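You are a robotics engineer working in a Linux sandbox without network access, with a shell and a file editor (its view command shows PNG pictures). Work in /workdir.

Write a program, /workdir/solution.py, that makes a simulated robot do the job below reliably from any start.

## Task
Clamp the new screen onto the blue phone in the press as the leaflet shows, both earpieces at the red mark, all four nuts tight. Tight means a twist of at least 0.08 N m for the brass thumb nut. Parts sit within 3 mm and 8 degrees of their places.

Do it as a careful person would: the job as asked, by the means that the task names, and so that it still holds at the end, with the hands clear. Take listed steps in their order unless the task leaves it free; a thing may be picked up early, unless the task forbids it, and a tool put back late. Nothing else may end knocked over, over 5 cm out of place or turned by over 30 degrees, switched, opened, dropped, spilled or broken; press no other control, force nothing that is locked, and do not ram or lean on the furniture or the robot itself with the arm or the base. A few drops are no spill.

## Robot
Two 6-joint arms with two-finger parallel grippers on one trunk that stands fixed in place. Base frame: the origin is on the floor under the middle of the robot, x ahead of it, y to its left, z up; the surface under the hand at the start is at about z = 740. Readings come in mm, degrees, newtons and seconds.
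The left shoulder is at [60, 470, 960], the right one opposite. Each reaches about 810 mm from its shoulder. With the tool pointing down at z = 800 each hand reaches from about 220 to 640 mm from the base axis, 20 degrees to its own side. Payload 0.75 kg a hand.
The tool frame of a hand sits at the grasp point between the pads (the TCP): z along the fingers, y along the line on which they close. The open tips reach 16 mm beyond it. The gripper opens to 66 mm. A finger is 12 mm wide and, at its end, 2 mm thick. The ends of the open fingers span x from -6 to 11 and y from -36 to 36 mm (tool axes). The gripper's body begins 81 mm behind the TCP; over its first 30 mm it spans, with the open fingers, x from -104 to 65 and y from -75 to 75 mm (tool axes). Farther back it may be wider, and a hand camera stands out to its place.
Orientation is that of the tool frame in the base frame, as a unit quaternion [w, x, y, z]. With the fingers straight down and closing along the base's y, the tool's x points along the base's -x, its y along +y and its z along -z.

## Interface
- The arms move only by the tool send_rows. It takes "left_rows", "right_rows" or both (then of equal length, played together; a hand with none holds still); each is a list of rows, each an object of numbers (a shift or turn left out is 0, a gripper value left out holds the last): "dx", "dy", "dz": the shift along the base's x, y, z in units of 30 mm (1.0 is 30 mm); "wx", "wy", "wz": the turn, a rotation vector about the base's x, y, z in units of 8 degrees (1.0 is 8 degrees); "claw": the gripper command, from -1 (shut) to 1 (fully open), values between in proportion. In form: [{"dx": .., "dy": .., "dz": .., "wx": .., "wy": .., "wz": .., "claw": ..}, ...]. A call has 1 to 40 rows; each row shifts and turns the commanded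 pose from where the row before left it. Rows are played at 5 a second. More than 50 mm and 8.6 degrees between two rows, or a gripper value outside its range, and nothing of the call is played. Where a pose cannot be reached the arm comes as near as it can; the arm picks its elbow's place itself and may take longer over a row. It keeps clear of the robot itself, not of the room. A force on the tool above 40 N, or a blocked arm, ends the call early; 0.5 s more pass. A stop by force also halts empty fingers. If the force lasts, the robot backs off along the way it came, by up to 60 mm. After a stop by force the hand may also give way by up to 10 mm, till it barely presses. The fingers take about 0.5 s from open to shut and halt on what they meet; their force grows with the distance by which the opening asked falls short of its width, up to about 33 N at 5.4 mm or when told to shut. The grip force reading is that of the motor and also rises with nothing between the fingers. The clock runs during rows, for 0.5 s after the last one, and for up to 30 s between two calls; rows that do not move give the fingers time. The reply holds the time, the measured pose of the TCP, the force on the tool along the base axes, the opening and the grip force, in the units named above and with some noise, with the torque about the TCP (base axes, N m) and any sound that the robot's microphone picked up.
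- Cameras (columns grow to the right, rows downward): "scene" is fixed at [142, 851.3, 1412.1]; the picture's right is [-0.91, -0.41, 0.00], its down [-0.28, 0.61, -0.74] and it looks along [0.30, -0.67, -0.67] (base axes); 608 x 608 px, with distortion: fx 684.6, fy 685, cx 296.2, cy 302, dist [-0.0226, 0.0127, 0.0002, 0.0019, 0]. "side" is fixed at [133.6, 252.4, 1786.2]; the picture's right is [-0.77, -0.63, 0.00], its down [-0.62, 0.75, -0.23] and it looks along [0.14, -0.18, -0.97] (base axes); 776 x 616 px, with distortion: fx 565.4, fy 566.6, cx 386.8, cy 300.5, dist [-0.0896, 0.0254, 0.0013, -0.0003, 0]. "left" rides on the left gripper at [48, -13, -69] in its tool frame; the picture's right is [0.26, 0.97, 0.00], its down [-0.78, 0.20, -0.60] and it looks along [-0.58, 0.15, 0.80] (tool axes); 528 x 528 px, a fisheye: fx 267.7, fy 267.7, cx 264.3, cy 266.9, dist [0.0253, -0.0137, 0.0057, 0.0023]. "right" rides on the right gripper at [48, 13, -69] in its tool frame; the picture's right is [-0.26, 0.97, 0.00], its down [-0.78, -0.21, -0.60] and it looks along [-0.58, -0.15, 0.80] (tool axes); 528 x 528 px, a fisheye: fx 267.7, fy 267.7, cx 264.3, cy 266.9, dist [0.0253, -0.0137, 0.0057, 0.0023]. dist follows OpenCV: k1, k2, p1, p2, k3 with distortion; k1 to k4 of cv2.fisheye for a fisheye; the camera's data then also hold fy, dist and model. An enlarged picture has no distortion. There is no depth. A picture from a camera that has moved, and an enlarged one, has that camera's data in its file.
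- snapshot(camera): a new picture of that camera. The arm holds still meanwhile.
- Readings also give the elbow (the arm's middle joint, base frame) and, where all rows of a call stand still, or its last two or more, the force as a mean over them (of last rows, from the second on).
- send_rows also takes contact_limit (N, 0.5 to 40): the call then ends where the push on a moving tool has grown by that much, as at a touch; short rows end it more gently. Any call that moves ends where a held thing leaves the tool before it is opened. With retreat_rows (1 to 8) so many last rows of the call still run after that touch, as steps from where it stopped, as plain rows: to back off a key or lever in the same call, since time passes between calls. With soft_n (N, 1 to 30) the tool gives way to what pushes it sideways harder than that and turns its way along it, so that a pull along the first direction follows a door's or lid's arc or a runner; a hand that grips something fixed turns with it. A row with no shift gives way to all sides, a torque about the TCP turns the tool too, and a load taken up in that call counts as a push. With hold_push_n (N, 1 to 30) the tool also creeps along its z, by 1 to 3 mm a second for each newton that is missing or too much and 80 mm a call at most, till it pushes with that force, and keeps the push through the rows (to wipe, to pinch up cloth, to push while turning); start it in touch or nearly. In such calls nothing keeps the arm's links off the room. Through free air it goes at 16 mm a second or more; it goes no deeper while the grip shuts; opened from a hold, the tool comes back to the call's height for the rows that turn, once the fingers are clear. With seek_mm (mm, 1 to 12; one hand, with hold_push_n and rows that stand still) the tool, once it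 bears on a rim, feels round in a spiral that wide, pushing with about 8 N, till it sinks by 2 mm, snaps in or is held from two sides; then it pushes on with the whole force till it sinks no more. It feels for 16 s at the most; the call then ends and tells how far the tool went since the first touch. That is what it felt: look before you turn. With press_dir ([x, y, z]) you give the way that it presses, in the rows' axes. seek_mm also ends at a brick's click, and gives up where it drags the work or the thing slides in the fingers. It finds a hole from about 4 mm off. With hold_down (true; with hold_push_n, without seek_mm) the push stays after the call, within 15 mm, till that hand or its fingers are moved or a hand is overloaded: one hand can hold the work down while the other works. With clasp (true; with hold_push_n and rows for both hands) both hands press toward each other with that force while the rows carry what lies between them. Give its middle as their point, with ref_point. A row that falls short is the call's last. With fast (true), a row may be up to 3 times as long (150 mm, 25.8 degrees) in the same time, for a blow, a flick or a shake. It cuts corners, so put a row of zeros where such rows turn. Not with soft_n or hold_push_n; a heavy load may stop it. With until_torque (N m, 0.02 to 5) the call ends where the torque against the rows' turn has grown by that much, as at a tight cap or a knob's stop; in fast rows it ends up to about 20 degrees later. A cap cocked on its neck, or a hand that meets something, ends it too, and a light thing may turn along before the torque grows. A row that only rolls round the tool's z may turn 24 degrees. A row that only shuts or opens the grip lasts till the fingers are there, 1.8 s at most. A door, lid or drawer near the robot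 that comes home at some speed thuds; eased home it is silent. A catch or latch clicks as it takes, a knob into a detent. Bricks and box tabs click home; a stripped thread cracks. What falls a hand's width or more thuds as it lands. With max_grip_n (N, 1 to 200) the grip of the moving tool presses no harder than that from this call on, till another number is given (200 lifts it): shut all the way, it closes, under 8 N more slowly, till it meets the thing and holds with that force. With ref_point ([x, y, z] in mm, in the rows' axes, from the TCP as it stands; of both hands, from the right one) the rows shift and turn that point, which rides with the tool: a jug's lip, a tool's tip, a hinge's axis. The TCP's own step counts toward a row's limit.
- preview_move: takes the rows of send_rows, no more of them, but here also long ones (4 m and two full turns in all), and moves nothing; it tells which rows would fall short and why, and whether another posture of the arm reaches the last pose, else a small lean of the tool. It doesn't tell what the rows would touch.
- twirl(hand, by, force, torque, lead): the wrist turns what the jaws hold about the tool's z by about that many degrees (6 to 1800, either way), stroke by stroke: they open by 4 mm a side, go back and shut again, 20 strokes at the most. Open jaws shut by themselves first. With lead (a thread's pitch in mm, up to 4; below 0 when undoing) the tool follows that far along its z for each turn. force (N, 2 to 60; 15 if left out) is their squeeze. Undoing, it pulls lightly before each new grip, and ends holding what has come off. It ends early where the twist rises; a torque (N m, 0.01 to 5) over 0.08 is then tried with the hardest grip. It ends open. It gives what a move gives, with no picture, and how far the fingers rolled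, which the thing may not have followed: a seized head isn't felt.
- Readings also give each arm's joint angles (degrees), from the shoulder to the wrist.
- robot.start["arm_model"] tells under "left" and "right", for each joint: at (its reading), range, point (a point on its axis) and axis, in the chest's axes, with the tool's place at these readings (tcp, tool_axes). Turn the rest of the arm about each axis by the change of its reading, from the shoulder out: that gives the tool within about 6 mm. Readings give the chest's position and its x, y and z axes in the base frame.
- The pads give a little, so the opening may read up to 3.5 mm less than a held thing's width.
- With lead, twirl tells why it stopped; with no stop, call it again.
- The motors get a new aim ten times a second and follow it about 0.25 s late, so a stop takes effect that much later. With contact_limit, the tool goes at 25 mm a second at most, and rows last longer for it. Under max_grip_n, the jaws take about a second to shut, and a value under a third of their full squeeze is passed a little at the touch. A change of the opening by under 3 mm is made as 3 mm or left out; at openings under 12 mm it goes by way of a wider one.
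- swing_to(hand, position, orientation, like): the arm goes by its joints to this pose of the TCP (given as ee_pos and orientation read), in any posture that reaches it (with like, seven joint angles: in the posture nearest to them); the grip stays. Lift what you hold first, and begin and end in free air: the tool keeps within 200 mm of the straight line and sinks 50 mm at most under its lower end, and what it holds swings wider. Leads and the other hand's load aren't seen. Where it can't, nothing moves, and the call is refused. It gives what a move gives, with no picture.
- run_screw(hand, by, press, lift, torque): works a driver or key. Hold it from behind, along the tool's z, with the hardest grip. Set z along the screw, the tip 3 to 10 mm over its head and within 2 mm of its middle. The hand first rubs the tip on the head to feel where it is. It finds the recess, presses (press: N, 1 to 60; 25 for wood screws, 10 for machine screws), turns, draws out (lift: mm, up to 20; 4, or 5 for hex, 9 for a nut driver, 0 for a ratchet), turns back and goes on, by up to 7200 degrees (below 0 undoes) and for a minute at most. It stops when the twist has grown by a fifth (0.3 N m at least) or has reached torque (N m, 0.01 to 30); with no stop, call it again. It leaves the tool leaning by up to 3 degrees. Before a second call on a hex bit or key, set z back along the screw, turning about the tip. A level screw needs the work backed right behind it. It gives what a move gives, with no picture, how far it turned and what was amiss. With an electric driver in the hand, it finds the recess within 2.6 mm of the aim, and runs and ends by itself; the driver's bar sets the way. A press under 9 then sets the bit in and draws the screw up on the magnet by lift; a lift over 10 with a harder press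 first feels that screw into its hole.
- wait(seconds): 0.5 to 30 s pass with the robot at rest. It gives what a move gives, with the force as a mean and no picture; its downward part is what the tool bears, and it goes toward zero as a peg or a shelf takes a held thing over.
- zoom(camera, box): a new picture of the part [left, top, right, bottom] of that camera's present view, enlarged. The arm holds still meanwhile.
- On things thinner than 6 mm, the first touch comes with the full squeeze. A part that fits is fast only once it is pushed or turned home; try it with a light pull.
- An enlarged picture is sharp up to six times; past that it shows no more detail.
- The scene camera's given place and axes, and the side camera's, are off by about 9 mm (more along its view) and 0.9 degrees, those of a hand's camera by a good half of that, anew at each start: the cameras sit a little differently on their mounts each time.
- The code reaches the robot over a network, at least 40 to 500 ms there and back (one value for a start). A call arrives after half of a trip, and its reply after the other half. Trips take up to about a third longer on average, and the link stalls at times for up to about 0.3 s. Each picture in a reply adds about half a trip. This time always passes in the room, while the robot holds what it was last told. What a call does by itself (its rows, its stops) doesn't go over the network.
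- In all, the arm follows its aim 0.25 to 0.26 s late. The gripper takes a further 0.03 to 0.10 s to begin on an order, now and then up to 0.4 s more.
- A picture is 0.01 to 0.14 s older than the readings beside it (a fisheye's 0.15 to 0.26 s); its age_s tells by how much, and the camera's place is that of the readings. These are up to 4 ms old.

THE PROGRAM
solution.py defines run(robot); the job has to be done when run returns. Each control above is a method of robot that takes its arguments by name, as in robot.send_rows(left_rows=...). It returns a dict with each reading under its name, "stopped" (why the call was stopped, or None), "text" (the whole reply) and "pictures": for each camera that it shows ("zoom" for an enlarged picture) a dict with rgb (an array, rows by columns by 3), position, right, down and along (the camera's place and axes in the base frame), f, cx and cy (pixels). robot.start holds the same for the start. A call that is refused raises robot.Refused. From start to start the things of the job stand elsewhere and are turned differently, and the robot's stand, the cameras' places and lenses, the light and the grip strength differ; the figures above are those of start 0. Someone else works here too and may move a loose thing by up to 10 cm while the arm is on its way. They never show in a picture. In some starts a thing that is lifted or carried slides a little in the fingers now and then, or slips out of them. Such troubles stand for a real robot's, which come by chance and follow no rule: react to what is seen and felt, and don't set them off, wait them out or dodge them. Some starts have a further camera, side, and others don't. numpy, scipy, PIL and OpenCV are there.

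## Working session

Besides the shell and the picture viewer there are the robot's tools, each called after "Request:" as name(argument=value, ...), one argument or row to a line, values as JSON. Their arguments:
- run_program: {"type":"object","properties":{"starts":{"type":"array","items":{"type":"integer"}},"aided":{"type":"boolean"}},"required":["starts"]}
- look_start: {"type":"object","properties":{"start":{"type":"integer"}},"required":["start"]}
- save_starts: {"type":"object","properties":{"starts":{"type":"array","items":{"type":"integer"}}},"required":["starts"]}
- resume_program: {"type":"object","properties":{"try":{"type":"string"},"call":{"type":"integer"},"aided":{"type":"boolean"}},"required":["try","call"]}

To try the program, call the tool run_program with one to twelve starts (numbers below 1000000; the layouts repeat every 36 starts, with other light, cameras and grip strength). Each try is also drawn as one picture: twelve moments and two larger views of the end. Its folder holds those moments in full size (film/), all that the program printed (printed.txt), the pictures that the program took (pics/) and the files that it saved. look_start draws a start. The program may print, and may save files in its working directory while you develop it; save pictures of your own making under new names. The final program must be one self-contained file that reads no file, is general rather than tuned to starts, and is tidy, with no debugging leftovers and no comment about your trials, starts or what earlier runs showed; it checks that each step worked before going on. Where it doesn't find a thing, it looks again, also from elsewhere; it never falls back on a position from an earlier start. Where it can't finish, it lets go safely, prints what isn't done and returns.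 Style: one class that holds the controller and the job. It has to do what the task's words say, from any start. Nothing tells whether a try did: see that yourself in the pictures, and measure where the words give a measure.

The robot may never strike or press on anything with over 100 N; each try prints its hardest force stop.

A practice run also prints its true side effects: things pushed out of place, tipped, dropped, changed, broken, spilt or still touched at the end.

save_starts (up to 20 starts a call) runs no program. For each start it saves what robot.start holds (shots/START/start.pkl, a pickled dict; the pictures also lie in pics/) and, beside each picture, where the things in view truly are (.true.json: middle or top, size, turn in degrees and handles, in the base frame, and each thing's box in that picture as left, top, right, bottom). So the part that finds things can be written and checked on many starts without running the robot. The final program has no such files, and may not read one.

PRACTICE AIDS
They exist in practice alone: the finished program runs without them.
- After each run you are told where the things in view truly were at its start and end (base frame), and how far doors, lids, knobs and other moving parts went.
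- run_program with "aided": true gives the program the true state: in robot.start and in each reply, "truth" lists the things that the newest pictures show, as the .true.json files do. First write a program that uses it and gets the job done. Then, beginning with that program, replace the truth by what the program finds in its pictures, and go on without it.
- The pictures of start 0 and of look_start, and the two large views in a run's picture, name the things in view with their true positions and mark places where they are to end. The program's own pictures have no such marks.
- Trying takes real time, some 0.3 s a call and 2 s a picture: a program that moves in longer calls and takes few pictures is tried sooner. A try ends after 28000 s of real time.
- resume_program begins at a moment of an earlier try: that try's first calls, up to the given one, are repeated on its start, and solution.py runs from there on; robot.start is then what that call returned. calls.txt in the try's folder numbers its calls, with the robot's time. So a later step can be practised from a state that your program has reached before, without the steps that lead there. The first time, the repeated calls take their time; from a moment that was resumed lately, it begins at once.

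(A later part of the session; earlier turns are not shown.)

View /tmp/m0.png

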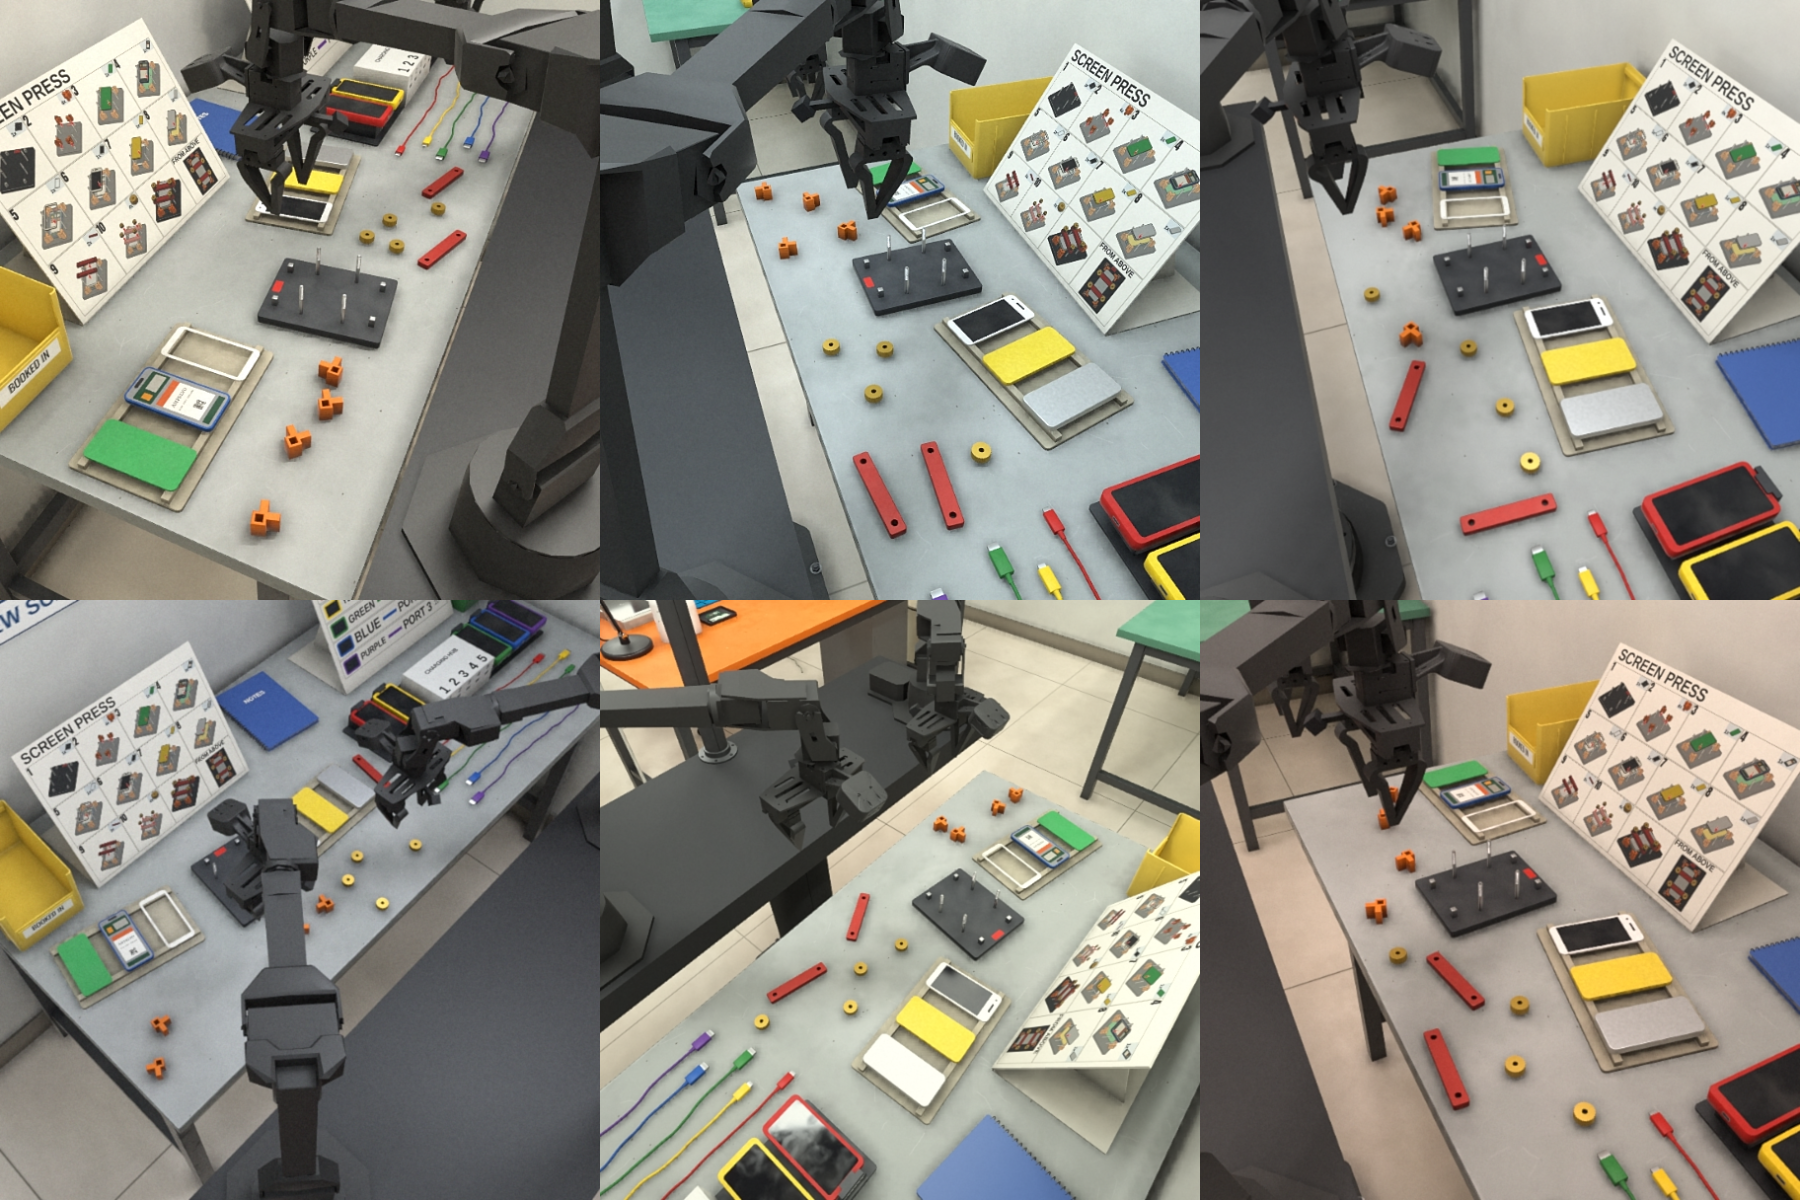

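View /tmp/m1.png

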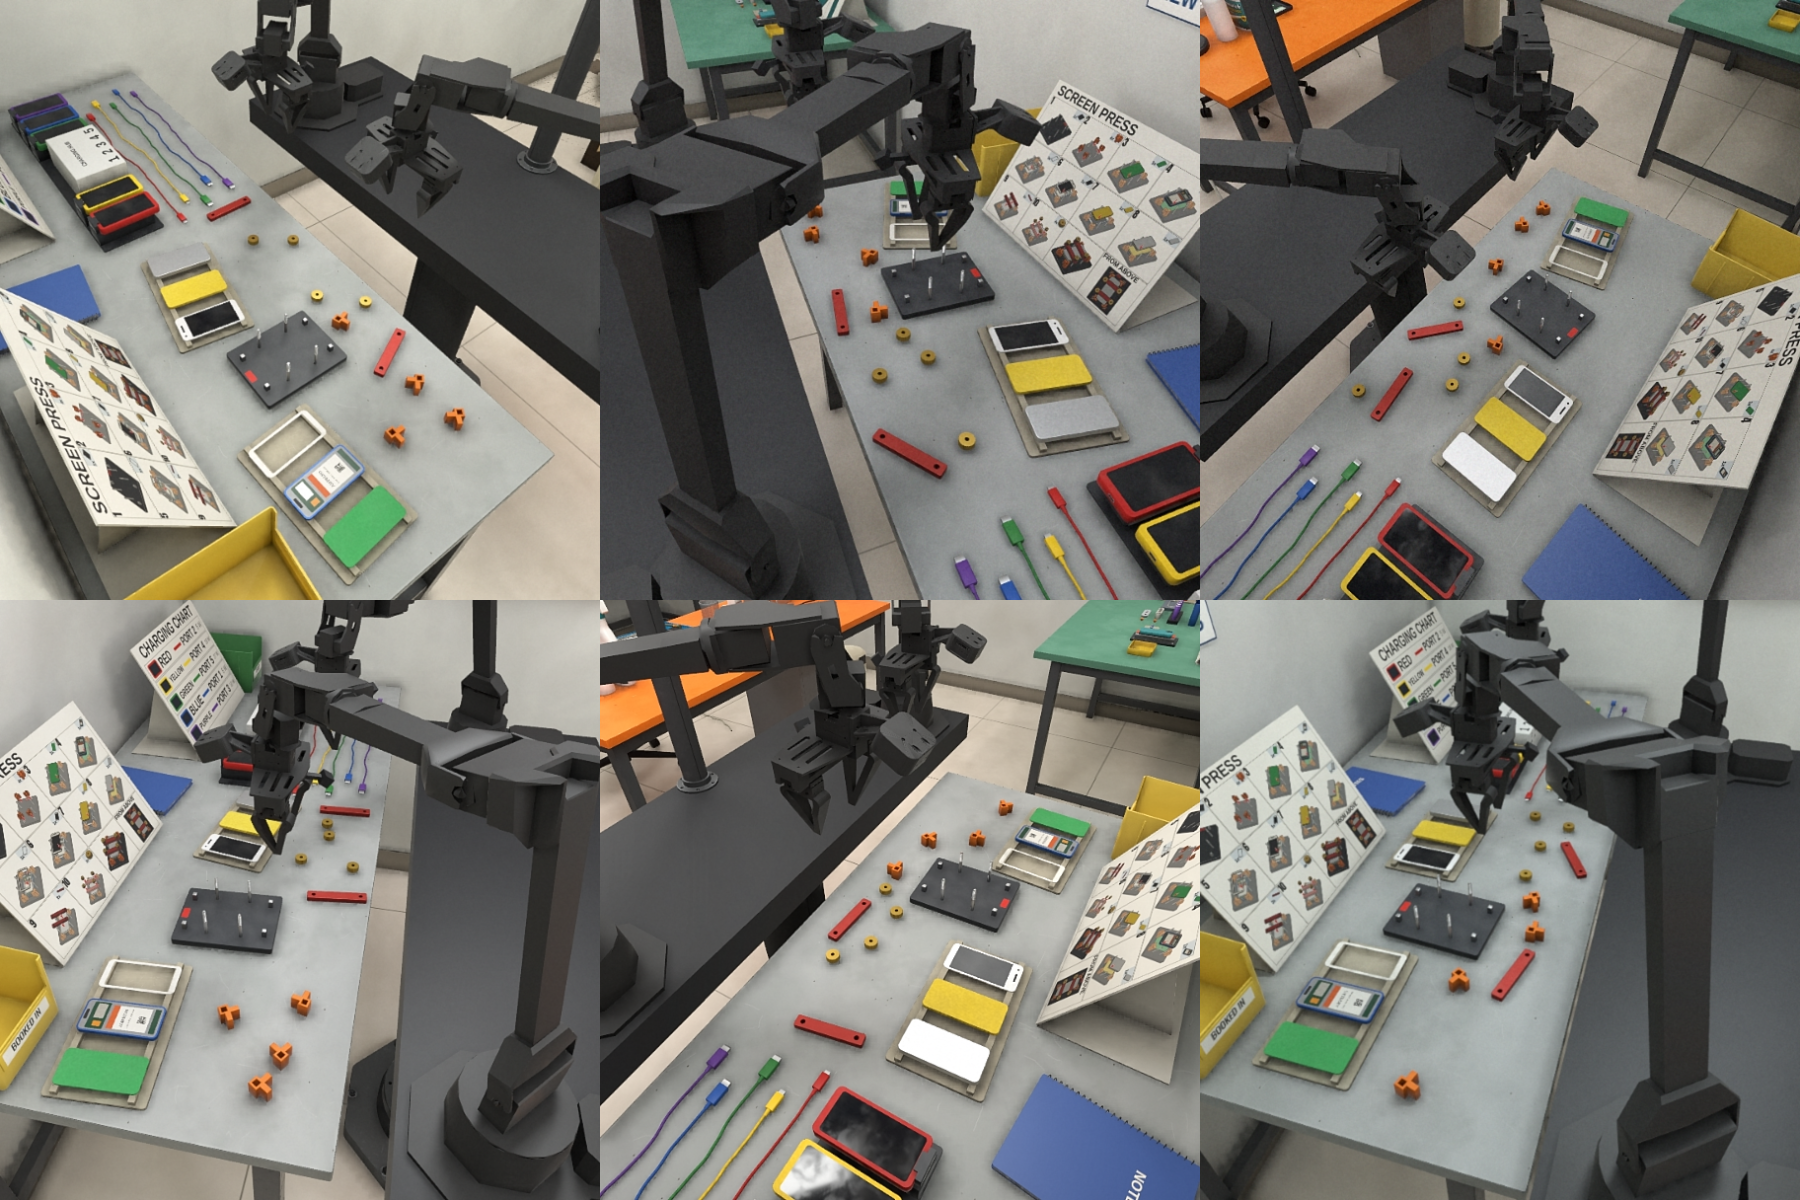

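View /tmp/m2.png

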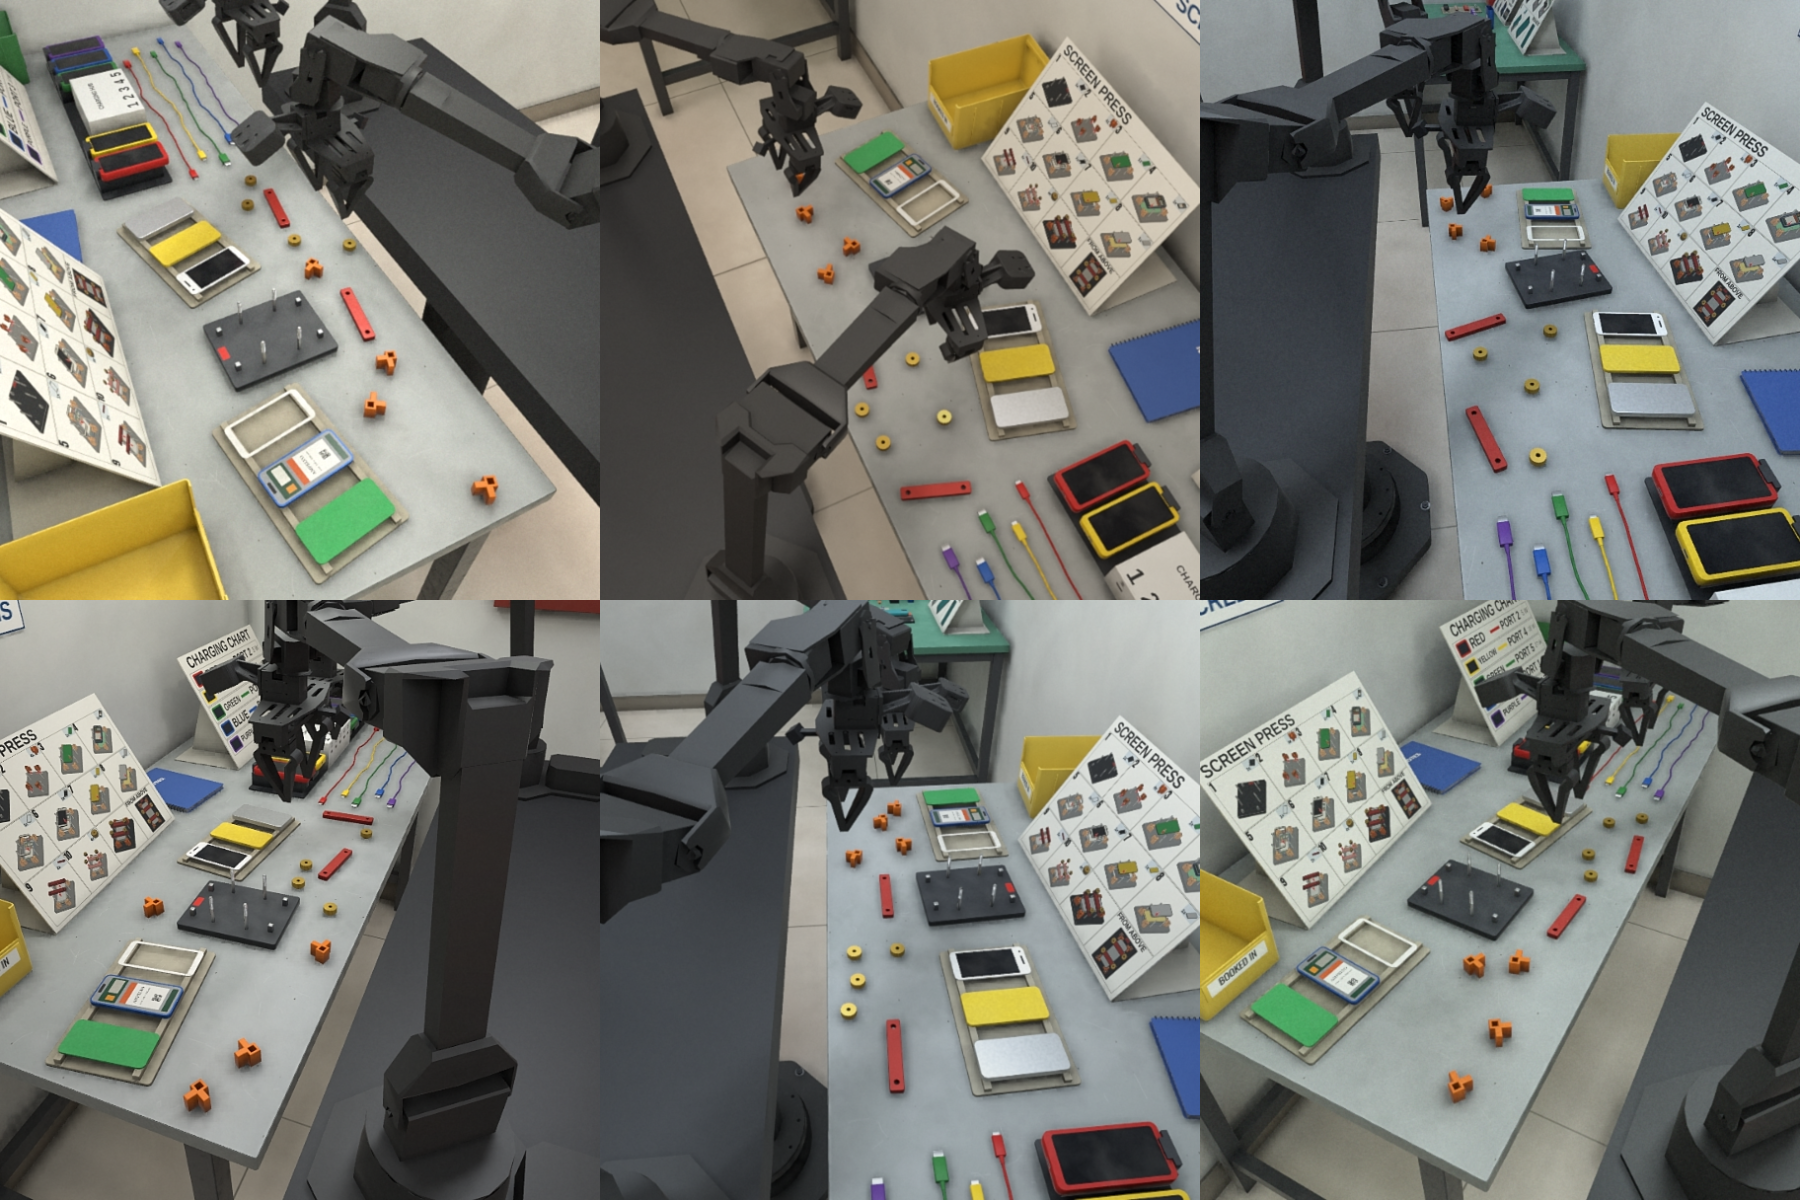

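```bash
cd /workdir; cat > /tmp/t.py <<'E'
import json,glob
for i in range(18):
    T={}
    for f in glob.glob(f'shots/{i}/pics/*.true.json'):
        for t in json.load(open(f))['things']:
            T[(t['name'],tuple(t['centre']))]=t
    import pickle
    s=pickle.load(open(f'shots/{i}/start.pkl','rb'))
    print(i,list(s['pictures']),s['left_ee_pos'],s['right_ee_pos'],s['chest position'],s['arm_model']['left']['point'][1],s['arm_model']['right']['point'][1],[ (k,v['rgb'].shape[:2],v['f'],v['model']) for k,v in s['pictures'].items()])
    for k in sorted(T):
        print('   ',k[0],[int(c) for c in k[1]],T[k]['yaw'],end=';')
    print()
E
python3 /tmp/t.py
cat > solution.py <<'E'
import numpy as np, cv2
def run(robot):
    r=robot.zoom(camera='side',box=[10,10,300,300])
    print(r['text'])
    p=r['pictures']['zoom']; print({k:v for k,v in p.items() if k!='rgb'},p['rgb'].shape)
    r=robot.zoom(camera='left',box=[20,270,290,500])
    p=r['pictures']['zoom']; print({k:v for k,v in p.items() if k!='rgb'},p['rgb'].shape)
    for box in ([0,90,120,210],[60,30,180,150],[20,180,140,300],[100,100,220,220]):
        r=robot.zoom(camera='scene',box=box)
    r=robot.zoom(camera='left',box=[110,10,260,190])
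    r=robot.zoom(camera='left',box=[280,40,380,110])
    r=robot.zoom(camera='left',box=[260,140,450,270])
E
```

```text
0 ['scene', 'right', 'left', 'side'] [392.1, 263.1, 997.2] [286.6, -30.6, 1071.7] [0.1, -0.2, 960.1] [60.0, 470.0, 0.0] [60.0, -470.0, 0.0] [('scene', (608, 608), 684.6, 'radial'), ('right', (528, 528), 267.7, 'fisheye'), ('left', (528, 528), 267.7, 'fisheye'), ('side', (616, 776), 565.4, 'radial')]
    brass thumb nut [315, -2, 747] -62.0;    brass thumb nut [347, -64, 747] 68.0;    brass thumb nut [366, -5, 747] -130.0;    green rubber pad [468, 497, 754] -89.0;    new phone screen [503, -24, 754] -82.0;    open blue phone [469, 411, 757] -89.0;    orange corner stop [296, 338, 752] 31.0;    orange corner stop [301, 509, 752] 17.0;    orange corner stop [312, 404, 752] 45.0;    orange corner stop [315, 285, 752] 89.0;    pressure plate [528, -194, 758] -82.0;    red clamp bar [248, -30, 745] -110.0;    red clamp bar [295, -220, 745] -108.0;    screen press [367, 159, 772] -83.0;    white screen bezel [471, 325, 754] -89.0;    yellow rubber pad [515, -109, 756] -82.0;
1 ['scene', 'right', 'left', 'side'] [328.2, 131.5, 1041.8] [319.1, -152.5, 1060.9] [-0.0, 0.1, 960.0] [60.0, 470.0, 0.0] [60.0, -470.0, 0.0] [('scene', (608, 608), 644.3, 'radial'), ('right', (528, 528), 267.7, 'fisheye'), ('left', (528, 528), 267.7, 'fisheye'), ('side', (616, 776), 637.6, 'radial')]
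    brass thumb nut [293, -54, 747] 147.0;    brass thumb nut [322, -157, 747] 174.0;    brass thumb nut [363, -86, 747] 153.0;    green rubber pad [532, 368, 754] -81.0;    new phone screen [527, -89, 754] -80.0;    open blue phone [546, 283, 757] -81.0;    orange corner stop [285, 391, 752] -97.0;    orange corner stop [289, 197, 752] 169.0;    orange corner stop [362, 326, 752] -169.0;    orange corner stop [401, 206, 752] 124.0;    pressure plate [557, -258, 758] -80.0;    red clamp bar [280, -296, 745] 95.0;    red clamp bar [352, -310, 745] -96.0;    screen press [465, 55, 772] 88.0;    white screen bezel [559, 198, 754] -81.0;    yellow rubber pad [542, -173, 756] -80.0;
2 ['scene', 'right', 'left', 'side'] [311.5, 169.5, 1069.4] [264.2, -117.7, 1071.2] [0.0, 0.1, 960.0] [60.0, 470.0, 0.0] [60.0, -470.0, 0.0] [('scene', (608, 608), 627.5, 'radial'), ('right', (528, 528), 267.7, 'fisheye'), ('left', (528, 528), 267.7, 'fisheye'), ('side', (616, 776), 548.1, 'radial')]
    brass thumb nut [287, 56, 747] 98.0;    brass thumb nut [394, -100, 747] -104.0;    brass thumb nut [406, -213, 747] -85.0;    green rubber pad [551, 375, 754] -105.0;    new phone screen [550, -100, 754] -97.0;    open blue phone [530, 292, 757] -105.0;    orange corner stop [322, -53, 752] 27.0;    orange corner stop [351, 241, 752] 79.0;    orange corner stop [366, 306, 752] -51.0;    orange corner stop [386, 181, 752] 11.0;    pressure plate [530, -271, 758] -97.0;    red clamp bar [293, -146, 745] -121.0;    red clamp bar [359, -351, 745] -4.0;    screen press [486, 38, 772] -92.0;    white screen bezel [508, 208, 754] -105.0;    yellow rubber pad [540, -185, 756] -97.0;
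3 ['scene', 'right', 'left', 'side'] [359.0, 213.4, 1019.1] [337.6, -99.9, 976.5] [-0.2, -0.0, 960.0] [60.0, 470.0, 0.0] [60.0, -470.0, 0.0] [('scene', (608, 608), 744.4, 'radial'), ('right', (528, 528), 267.7, 'fisheye'), ('left', (528, 528), 267.7, 'fisheye'), ('side', (616, 776), 597.2, 'radial')]
    brass thumb nut [322, -46, 747] 97.0;    brass thumb nut [405, -42, 747] 112.0;    brass thumb nut [430, -98, 747] -57.0;    green rubber pad [634, 429, 754] -102.0;    new phone screen [564, -44, 754] -90.0;    open blue phone [616, 345, 757] -102.0;    orange corner stop [388, 469, 752] -123.0;    orange corner stop [399, 100, 752] 45.0;    orange corner stop [403, 34, 752] 164.0;    orange corner stop [440, 408, 752] -8.0;    pressure plate [564, -216, 758] -90.0;    red clamp bar [370, 218, 745] -72.0;    red clamp bar [557, -294, 745] 170.0;    screen press [559, 93, 772] -97.0;    white screen bezel [597, 261, 754] -102.0;    yellow rubber pad [564, -130, 756] -90.0;
4 ['scene', 'right', 'left', 'side'] [326.5, 136.9, 988.6] [318.5, -152.9, 1021.2] [0.1, 0.1, 959.9] [60.0, 470.0, 0.0] [60.0, -470.0, 0.0] [('scene', (608, 608), 511.7, 'radial'), ('right', (528, 528), 267.7, 'fisheye'), ('left', (528, 528), 267.7, 'fisheye'), ('side', (616, 776), 762.0, 'radial')]
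    brass thumb nut [404, -176, 747] -125.0;    brass thumb nut [426, -90, 747] -166.0;    brass thumb nut [442, -243, 747] -1.0;    green rubber pad [509, 376, 754] -102.0;    new phone screen [570, -97, 754] -87.0;    open blue phone [491, 292, 757] -102.0;    orange corner stop [288, 212, 752] 75.0;    orange corner stop [338, 215, 752] 177.0;    orange corner stop [354, 343, 752] 107.0;    orange corner stop [358, 413, 752] -101.0;    pressure plate [580, -268, 758] -87.0;    red clamp bar [318, -91, 745] 118.0;    red clamp bar [336, -267, 745] -104.0;    screen press [472, 53, 772] -99.0;    white screen bezel [474, 208, 754] -102.0;    yellow rubber pad [575, -182, 756] -87.0;
5 ['scene', 'right', 'left', 'side'] [280.2, 73.9, 1046.1] [315.7, -159.7, 1045.2] [0.2, -0.2, 959.9] [60.0, 470.0, 0.0] [60.0, -470.0, 0.0] [('scene', (608, 608), 698.1, 'radial'), ('right', (528, 528), 267.7, 'fisheye'), ('left', (528, 528), 267.7, 'fisheye'), ('side', (616, 776), 731.9, 'radial')]
    brass thumb nut [335, -81, 747] -78.0;    brass thumb nut [392, -314, 747] 77.0;    brass thumb nut [441, -233, 747] -54.0;    green rubber pad [604, 340, 754] -87.0;    new phone screen [596, -167, 754] -101.0;    open blue phone [609, 254, 757] -87.0;    orange corner stop [338, 17, 752] -19.0;    orange corner stop [421, 112, 752] 6.0;    orange corner stop [436, 251, 752] 176.0;    orange corner stop [464, 322, 752] -42.0;    pressure plate [562, -336, 758] -101.0;    red clamp bar [321, -277, 745] 85.0;    red clamp bar [387, -153, 745] -80.0;    screen press [504, -5, 772] -88.0;    white screen bezel [614, 168, 754] -87.0;    yellow rubber pad [579, -252, 756] -101.0;
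6 ['scene', 'right', 'left', 'side'] [342.7, 86.2, 1040.7] [363.2, -205.6, 1045.3] [0.1, -0.1, 959.9] [60.0, 470.0, 0.0] [60.0, -470.0, 0.0] [('scene', (608, 608), 572.2, 'radial'), ('right', (528, 528), 267.7, 'fisheye'), ('left', (528, 528), 267.7, 'fisheye'), ('side', (616, 776), 762.0, 'radial')]
    brass thumb nut [331, 39, 747] 78.0;    brass thumb nut [398, -30, 747] 99.0;    brass thumb nut [411, -238, 747] -113.0;    green rubber pad [618, 365, 754] -85.0;    new phone screen [603, -97, 754] -99.0;    open blue phone [626, 279, 757] -85.0;    orange corner stop [382, 322, 752] 145.0;    orange corner stop [389, 233, 752] 137.0;    orange corner stop [400, 52, 752] -73.0;    orange corner stop [481, 288, 752] -91.0;    pressure plate [575, -267, 758] -99.0;    red clamp bar [371, 154, 745] -155.0;    red clamp bar [395, -361, 745] -178.0;    screen press [533, 53, 772] -90.0;    white screen bezel [633, 193, 754] -85.0;    yellow rubber pad [589, -182, 756] -99.0;
7 ['scene', 'right', 'left', 'side'] [276.6, 87.3, 1065.2] [356.1, -218.6, 1046.3] [-0.0, -0.1, 959.9] [60.0, 470.0, 0.0] [60.0, -470.0, 0.0] [('scene', (608, 608), 577.2, 'radial'), ('right', (528, 528), 267.7, 'fisheye'), ('left', (528, 528), 267.7, 'fisheye'), ('side', (616, 776), 510.8, 'radial')]
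    brass thumb nut [301, -176, 747] -63.0;    brass thumb nut [368, -105, 747] 0.0;    brass thumb nut [386, -167, 747] -23.0;    green rubber pad [563, 316, 754] -110.0;    new phone screen [558, -184, 754] -100.0;    open blue phone [533, 235, 757] -110.0;    orange corner stop [294, 223, 752] 6.0;    orange corner stop [321, 309, 752] 36.0;    orange corner stop [347, -40, 752] 169.0;    orange corner stop [377, 113, 752] -52.0;    pressure plate [529, -354, 758] -100.0;    red clamp bar [285, -10, 745] 80.0;    red clamp bar [294, -319, 745] 127.0;    screen press [473, -2, 772] -93.0;    white screen bezel [503, 154, 754] -110.0;    yellow rubber pad [544, -269, 756] -100.0;
8 ['scene', 'right', 'left', 'side'] [344.3, 78.2, 1022.6] [344.9, -235.5, 1015.0] [-0.1, 0.1, 960.0] [60.0, 470.0, 0.0] [60.0, -470.0, 0.0] [('scene', (608, 608), 492.6, 'radial'), ('right', (528, 528), 267.7, 'fisheye'), ('left', (528, 528), 267.7, 'fisheye'), ('side', (616, 776), 717.3, 'radial')]
    brass thumb nut [312, -88, 747] -98.0;    brass thumb nut [400, -187, 747] -144.0;    brass thumb nut [416, -244, 747] 167.0;    green rubber pad [428, 321, 754] -79.0;    new phone screen [556, -166, 754] -93.0;    open blue phone [444, 237, 757] -79.0;    orange corner stop [294, 174, 752] -48.0;    orange corner stop [305, 249, 752] -34.0;    orange corner stop [318, 34, 752] 21.0;    orange corner stop [432, -125, 752] -80.0;    pressure plate [547, -337, 758] -93.0;    red clamp bar [313, -167, 745] -131.0;    red clamp bar [336, -322, 745] -83.0;    screen press [465, -4, 772] -97.0;    white screen bezel [460, 152, 754] -79.0;    yellow rubber pad [552, -252, 756] -93.0;
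9 ['scene', 'right', 'left', 'side'] [375.3, 184.2, 1007.8] [338.6, -97.0, 1027.0] [-0.1, -0.2, 960.1] [60.0, 470.0, 0.0] [60.0, -470.0, 0.0] [('scene', (608, 608), 591.5, 'radial'), ('right', (528, 528), 267.7, 'fisheye'), ('left', (528, 528), 267.7, 'fisheye'), ('side', (616, 776), 732.9, 'radial')]
    brass thumb nut [284, -86, 747] -83.0;    brass thumb nut [346, -180, 747] -81.0;    brass thumb nut [389, -90, 747] 141.0;    green rubber pad [574, 442, 754] -86.0;    new phone screen [529, -90, 754] -99.0;    open blue phone [579, 356, 757] -86.0;    orange corner stop [323, 265, 752] 77.0;    orange corner stop [336, 361, 752] 57.0;    orange corner stop [348, 418, 752] -33.0;    orange corner stop [425, 314, 752] -58.0;    pressure plate [503, -260, 758] -99.0;    red clamp bar [304, 4, 745] -172.0;    red clamp bar [325, -286, 745] -176.0;    screen press [484, 107, 772] -86.0;    white screen bezel [585, 270, 754] -86.0;    yellow rubber pad [516, -175, 756] -99.0;
10 ['scene', 'right', 'left', 'side'] [273.8, 94.8, 1058.5] [349.8, -229.6, 1079.1] [0.1, -0.2, 959.9] [60.0, 470.0, 0.0] [60.0, -470.0, 0.0] [('scene', (608, 608), 515.6, 'radial'), ('right', (528, 528), 267.7, 'fisheye'), ('left', (528, 528), 267.7, 'fisheye'), ('side', (616, 776), 762.0, 'radial')]
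    brass thumb nut [280, -16, 747] -24.0;    brass thumb nut [328, -147, 747] 61.0;    brass thumb nut [330, -60, 747] -145.0;    green rubber pad [511, 357, 754] -92.0;    new phone screen [520, -105, 754] -87.0;    open blue phone [508, 271, 757] -92.0;    orange corner stop [270, 41, 752] -91.0;    orange corner stop [289, 162, 752] 157.0;    orange corner stop [376, 216, 752] -177.0;    orange corner stop [383, 357, 752] -140.0;    pressure plate [530, -277, 758] -87.0;    red clamp bar [263, -114, 745] -93.0;    red clamp bar [364, -326, 745] 11.0;    screen press [419, 52, 772] -88.0;    white screen bezel [504, 185, 754] -92.0;    yellow rubber pad [525, -191, 756] -87.0;
11 ['scene', 'right', 'left', 'side'] [333.0, 118.5, 1026.0] [360.4, -210.9, 1045.7] [0.1, -0.0, 960.2] [60.0, 470.0, 0.0] [60.0, -470.0, 0.0] [('scene', (608, 608), 587.7, 'radial'), ('right', (528, 528), 267.7, 'fisheye'), ('left', (528, 528), 267.7, 'fisheye'), ('side', (616, 776), 605.7, 'radial')]
    brass thumb nut [327, -204, 747] -72.0;    brass thumb nut [332, -103, 747] -6.0;    brass thumb nut [363, -311, 747] -68.0;    green rubber pad [523, 360, 754] -90.0;    new phone screen [532, -100, 754] -93.0;    open blue phone [523, 274, 757] -90.0;    orange corner stop [277, 46, 752] 1.0;    orange corner stop [301, -26, 752] -151.0;    orange corner stop [365, 187, 752] -115.0;    orange corner stop [367, 375, 752] -17.0;    pressure plate [523, -272, 758] -93.0;    red clamp bar [255, -183, 745] 119.0;    red clamp bar [289, 142, 745] 76.0;    screen press [437, 53, 772] -94.0;    white screen bezel [523, 188, 754] -90.0;    yellow rubber pad [527, -186, 756] -93.0;
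12 ['scene', 'right', 'left', 'side'] [351.0, 33.6, 1024.0] [352.5, -224.3, 1073.2] [0.0, 0.2, 960.0] [60.0, 470.0, 0.0] [60.0, -470.0, 0.0] [('scene', (608, 608), 642.0, 'radial'), ('right', (528, 528), 267.7, 'fisheye'), ('left', (528, 528), 267.7, 'fisheye'), ('side', (616, 776), 701.5, 'radial')]
    brass thumb nut [215, -119, 747] -137.0;    brass thumb nut [300, -173, 747] 70.0;    brass thumb nut [339, -303, 747] 37.0;    green rubber pad [467, 329, 754] -80.0;    new phone screen [462, -161, 754] -75.0;    open blue phone [482, 244, 757] -80.0;    orange corner stop [283, 372, 752] 159.0;    orange corner stop [293, 139, 752] 161.0;    orange corner stop [305, -87, 752] -150.0;    orange corner stop [347, 196, 752] -33.0;    pressure plate [506, -327, 758] -75.0;    red clamp bar [282, 28, 745] 82.0;    red clamp bar [290, -276, 745] 84.0;    screen press [433, 15, 772] -89.0;    white screen bezel [496, 159, 754] -80.0;    yellow rubber pad [484, -244, 756] -75.0;
13 ['scene', 'right', 'left', 'side'] [342.6, 84.0, 1011.7] [431.9, -270.8, 1002.5] [-0.0, -0.0, 960.0] [60.0, 470.0, 0.0] [60.0, -470.0, 0.0] [('scene', (608, 608), 798.0, 'radial'), ('right', (528, 528), 267.7, 'fisheye'), ('left', (528, 528), 267.7, 'fisheye'), ('side', (616, 776), 624.0, 'radial')]
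    brass thumb nut [323, -215, 747] -81.0;    brass thumb nut [330, -284, 747] 104.0;    brass thumb nut [441, -164, 747] -155.0;    green rubber pad [578, 304, 754] -76.0;    new phone screen [623, -166, 754] -106.0;    open blue phone [599, 221, 757] -76.0;    orange corner stop [374, 65, 752] -127.0;    orange corner stop [392, 212, 752] 102.0;    orange corner stop [405, 305, 752] 56.0;    orange corner stop [436, 104, 752] -73.0;    pressure plate [576, -332, 758] -106.0;    red clamp bar [366, -128, 745] -101.0;    red clamp bar [373, -390, 745] -19.0;    screen press [538, -17, 772] -91.0;    white screen bezel [621, 138, 754] -76.0;    yellow rubber pad [600, -249, 756] -106.0;
14 ['scene', 'right', 'left', 'side'] [272.2, 98.3, 1060.9] [337.2, -102.8, 1032.2] [-0.1, 0.1, 960.1] [60.0, 470.0, 0.0] [60.0, -470.0, 0.0] [('scene', (608, 608), 533.2, 'radial'), ('right', (528, 528), 267.7, 'fisheye'), ('left', (528, 528), 267.7, 'fisheye'), ('side', (616, 776), 495.6, 'radial')]
    brass thumb nut [355, -140, 747] 146.0;    brass thumb nut [426, -219, 747] 69.0;    brass thumb nut [482, -101, 747] 103.0;    green rubber pad [583, 368, 754] -97.0;    new phone screen [623, -107, 754] -99.0;    open blue phone [572, 283, 757] -97.0;    orange corner stop [336, 362, 752] -144.0;    orange corner stop [346, 235, 752] 84.0;    orange corner stop [412, 178, 752] 157.0;    orange corner stop [436, 414, 752] -149.0;    pressure plate [595, -277, 758] -99.0;    red clamp bar [342, -301, 745] -75.0;    red clamp bar [355, -69, 745] -162.0;    screen press [530, 48, 772] -82.0;    white screen bezel [561, 197, 754] -97.0;    yellow rubber pad [609, -192, 756] -99.0;
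15 ['scene', 'right', 'left', 'side'] [319.4, 153.1, 1054.5] [379.5, -173.2, 989.8] [0.1, 0.1, 959.9] [60.0, 470.0, 0.0] [60.0, -470.0, 0.0] [('scene', (608, 608), 591.5, 'radial'), ('right', (528, 528), 267.7, 'fisheye'), ('left', (528, 528), 267.7, 'fisheye'), ('side', (616, 776), 762.0, 'radial')]
    brass thumb nut [302, -2, 747] -176.0;    brass thumb nut [382, -56, 747] -142.0;    brass thumb nut [389, -119, 747] -70.0;    green rubber pad [481, 390, 754] -82.0;    new phone screen [557, -80, 754] -96.0;    open blue phone [493, 304, 757] -82.0;    orange corner stop [282, 109, 752] 74.0;    orange corner stop [309, 338, 752] 146.0;    orange corner stop [333, 420, 752] -118.0;    orange corner stop [593, 109, 752] 162.0;    pressure plate [539, -251, 758] -96.0;    red clamp bar [338, -148, 745] -100.0;    red clamp bar [370, -338, 745] 3.0;    screen press [444, 63, 772] -87.0;    white screen bezel [505, 219, 754] -82.0;    yellow rubber pad [548, -166, 756] -96.0;
16 ['scene', 'right', 'left', 'side'] [369.4, 194.5, 972.5] [281.9, -61.5, 1066.1] [0.2, 0.0, 960.0] [60.0, 470.0, 0.0] [60.0, -470.0, 0.0] [('scene', (608, 608), 551.0, 'radial'), ('right', (528, 528), 267.7, 'fisheye'), ('left', (528, 528), 267.7, 'fisheye'), ('side', (616, 776), 607.7, 'radial')]
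    brass thumb nut [285, -19, 747] 97.0;    brass thumb nut [288, -79, 747] -92.0;    brass thumb nut [356, -19, 747] -64.0;    green rubber pad [524, 434, 754] -88.0;    new phone screen [500, -64, 754] -88.0;    open blue phone [527, 348, 757] -88.0;    orange corner stop [292, 228, 752] -19.0;    orange corner stop [357, 345, 752] 13.0;    orange corner stop [391, 401, 752] -101.0;    orange corner stop [398, 259, 752] 97.0;    pressure plate [505, -236, 758] -88.0;    red clamp bar [334, -210, 745] 88.0;    red clamp bar [349, 122, 745] -91.0;    screen press [501, 110, 772] -87.0;    white screen bezel [531, 262, 754] -88.0;    yellow rubber pad [503, -150, 756] -88.0;
17 ['scene', 'right', 'left', 'side'] [344.3, 237.7, 1051.9] [343.7, -77.3, 1005.4] [0.0, -0.1, 960.0] [60.0, 470.0, 0.0] [60.0, -470.0, 0.0] [('scene', (608, 608), 618.2, 'radial'), ('right', (528, 528), 267.7, 'fisheye'), ('left', (528, 528), 267.7, 'fisheye'), ('side', (616, 776), 609.8, 'radial')]
    brass thumb nut [377, -6, 747] -161.0;    brass thumb nut [404, -65, 747] -117.0;    brass thumb nut [405, -184, 747] -70.0;    green rubber pad [635, 480, 754] -97.0;    new phone screen [566, -29, 754] -101.0;    open blue phone [625, 395, 757] -97.0;    orange corner stop [365, 375, 752] -57.0;    orange corner stop [375, 470, 752] 54.0;    orange corner stop [398, 244, 752] 16.0;    orange corner stop [453, 280, 752] -23.0;    pressure plate [533, -198, 758] -101.0;    red clamp bar [329, -111, 745] -81.0;    red clamp bar [376, 108, 745] 86.0;    screen press [540, 141, 772] -93.0;    white screen bezel [615, 310, 754] -97.0;    yellow rubber pad [550, -114, 756] -101.0;
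```

Request:
run_program(
  starts=[0],
  aided=true,
)

```text
start 0: the program ran to its end; ended at 1 s after 9 calls; force stops 0; side effects: none; picture: runs/002_start0/film.png
truly, at the start (base frame, mm): screen press middle [367.0, 159.0, 772.0], turned -83.0 degrees; orange corner stop middle [312.0, 404.0, 752.0], turned 45.0 degrees; orange corner stop middle [301.0, 509.0, 752.0], turned 17.0 degrees; orange corner stop middle [296.0, 338.0, 752.0], turned 31.0 degrees; orange corner stop middle [315.0, 285.0, 752.0], turned 89.0 degrees; green rubber pad middle [468.0, 497.0, 754.0], turned -89.0 degrees; open blue phone middle [469.0, 411.0, 757.0], turned -89.0 degrees; white screen bezel middle [471.0, 325.0, 754.0], turned -89.0 degrees; new phone screen middle [503.0, -24.0, 754.0], turned -82.0 degrees; yellow rubber pad middle [515.0, -109.0, 756.0], turned -82.0 degrees; pressure plate middle [528.0, -194.0, 758.0], turned -82.0 degrees; red clamp bar middle [248.0, -30.0, 745.0], turned -110.0 degrees; red clamp bar middle [295.0, -220.0, 745.0], turned -108.0 degrees; brass thumb nut middle [315.0, -2.0, 747.0], turned -62.0 degrees; brass thumb nut middle [366.0, -5.0, 747.0], turned -130.0 degrees; brass thumb nut middle [347.0, -64.0, 747.0], turned 68.0 degrees
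truly, at the end (base frame, mm): screen press middle [367.0, 159.0, 772.0], turned -83.0 degrees; orange corner stop middle [312.0, 404.0, 752.0], turned 45.0 degrees; orange corner stop middle [301.0, 509.0, 752.0], turned 17.0 degrees; orange corner stop middle [296.0, 338.0, 752.0], turned 31.0 degrees; orange corner stop middle [315.0, 285.0, 752.0], turned 89.0 degrees; green rubber pad middle [468.0, 497.0, 754.0], turned -89.0 degrees; open blue phone middle [469.0, 411.0, 757.0], turned -89.0 degrees; white screen bezel middle [471.0, 325.0, 754.0], turned -89.0 degrees; new phone screen middle [503.0, -24.0, 754.0], turned -82.0 degrees; yellow rubber pad middle [515.0, -109.0, 756.0], turned -82.0 degrees; pressure plate middle [528.0, -194.0, 758.0], turned -82.0 degrees; red clamp bar middle [248.0, -30.0, 745.0], turned -110.0 degrees; red clamp bar middle [295.0, -220.0, 745.0], turned -108.0 degrees; brass thumb nut middle [315.0, -2.0, 747.0], turned -62.0 degrees; brass thumb nut middle [366.0, -5.0, 747.0], turned -130.0 degrees; brass thumb nut middle [347.0, -64.0, 747.0], turned 68.0 degrees
2.00 times; it has an f, cx and cy of its own
{'position': array([ 133.6,  252.4, 1786.2]), 'right': array([-0.7737, -0.6335,  0.    ]), 'down': array([-0.6168,  0.7533, -0.2283]), 'along': array([ 0.1446, -0.1766, -0.9736]), 'f': 1133.0, 'cx': 851.5, 'cy': 616.6, 'age_s': 0.097} (616, 776, 3)
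{'position': array([ 345.5,  250.4, 1067.1]), 'right': array([-0.2535,  0.9673,  0.0161]), 'down': array([0.788 , 0.1968, 0.5834]), 'along': array([ 0.5611,  0.1605, -0.812 ]), 'f': 232.3, 'cx': 498.0, 'cy': 29.6, 'age_s': 0.21} (528, 528, 3)
```

```bash
cd /workdir; ls -R runs; cat runs/002_start0/calls.txt; python3 -c "
import cv2,numpy as np,glob
fs=sorted(glob.glob('runs/002_start0/pics/*zoom.png'));print(fs)
ims=[cv2.resize(cv2.imread(f),(608,608)) for f in fs[2:6]]
cv2.imwrite('/tmp/a.png',np.vstack([np.hstack(ims[:2]),np.hstack(ims[2:])]))
ims=[cv2.imread(f) for f in fs[6:9]]
cv2.imwrite('/tmp/b.png',np.hstack(ims))
cv2.imwrite('/tmp/c.png',cv2.resize(cv2.imread(fs[0]),None,fx=1.6,fy=1.6))
"
```

```text
runs:
002_start0

runs/002_start0:
calls.txt
film
film.png
pics
printed.txt
solution.py

runs/002_start0/film:
00_0s.png
01_0s.png
02_0s.png
03_0s.png
04_0s.png
05_0s.png
06_1s.png
07_1s.png
08_1s.png
09_1s.png
10_1s.png
11_1s.png

runs/002_start0/pics:
000_left.json
000_left.png
000_right.json
000_right.png
000_scene.json
000_scene.png
000_side.json
000_side.png
001_zoom.json
001_zoom.png
002_zoom.json
002_zoom.png
003_zoom.json
003_zoom.png
004_zoom.json
004_zoom.png
005_zoom.json
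005_zoom.png
006_zoom.json
006_zoom.png
007_zoom.json
007_zoom.png
008_zoom.json
008_zoom.png
009_zoom.json
009_zoom.png
1 0.1 s zoom
2 0.2 s zoom
3 0.3 s zoom
4 0.5 s zoom
5 0.6 s zoom
6 0.7 s zoom
7 0.8 s zoom
8 0.9 s zoom
9 1.0 s zoom
['runs/002_start0/pics/001_zoom.png', 'runs/002_start0/pics/002_zoom.png', 'runs/002_start0/pics/003_zoom.png', 'runs/002_start0/pics/004_zoom.png', 'runs/002_start0/pics/005_zoom.png', 'runs/002_start0/pics/006_zoom.png', 'runs/002_start0/pics/007_zoom.png', 'runs/002_start0/pics/008_zoom.png', 'runs/002_start0/pics/009_zoom.png']
```

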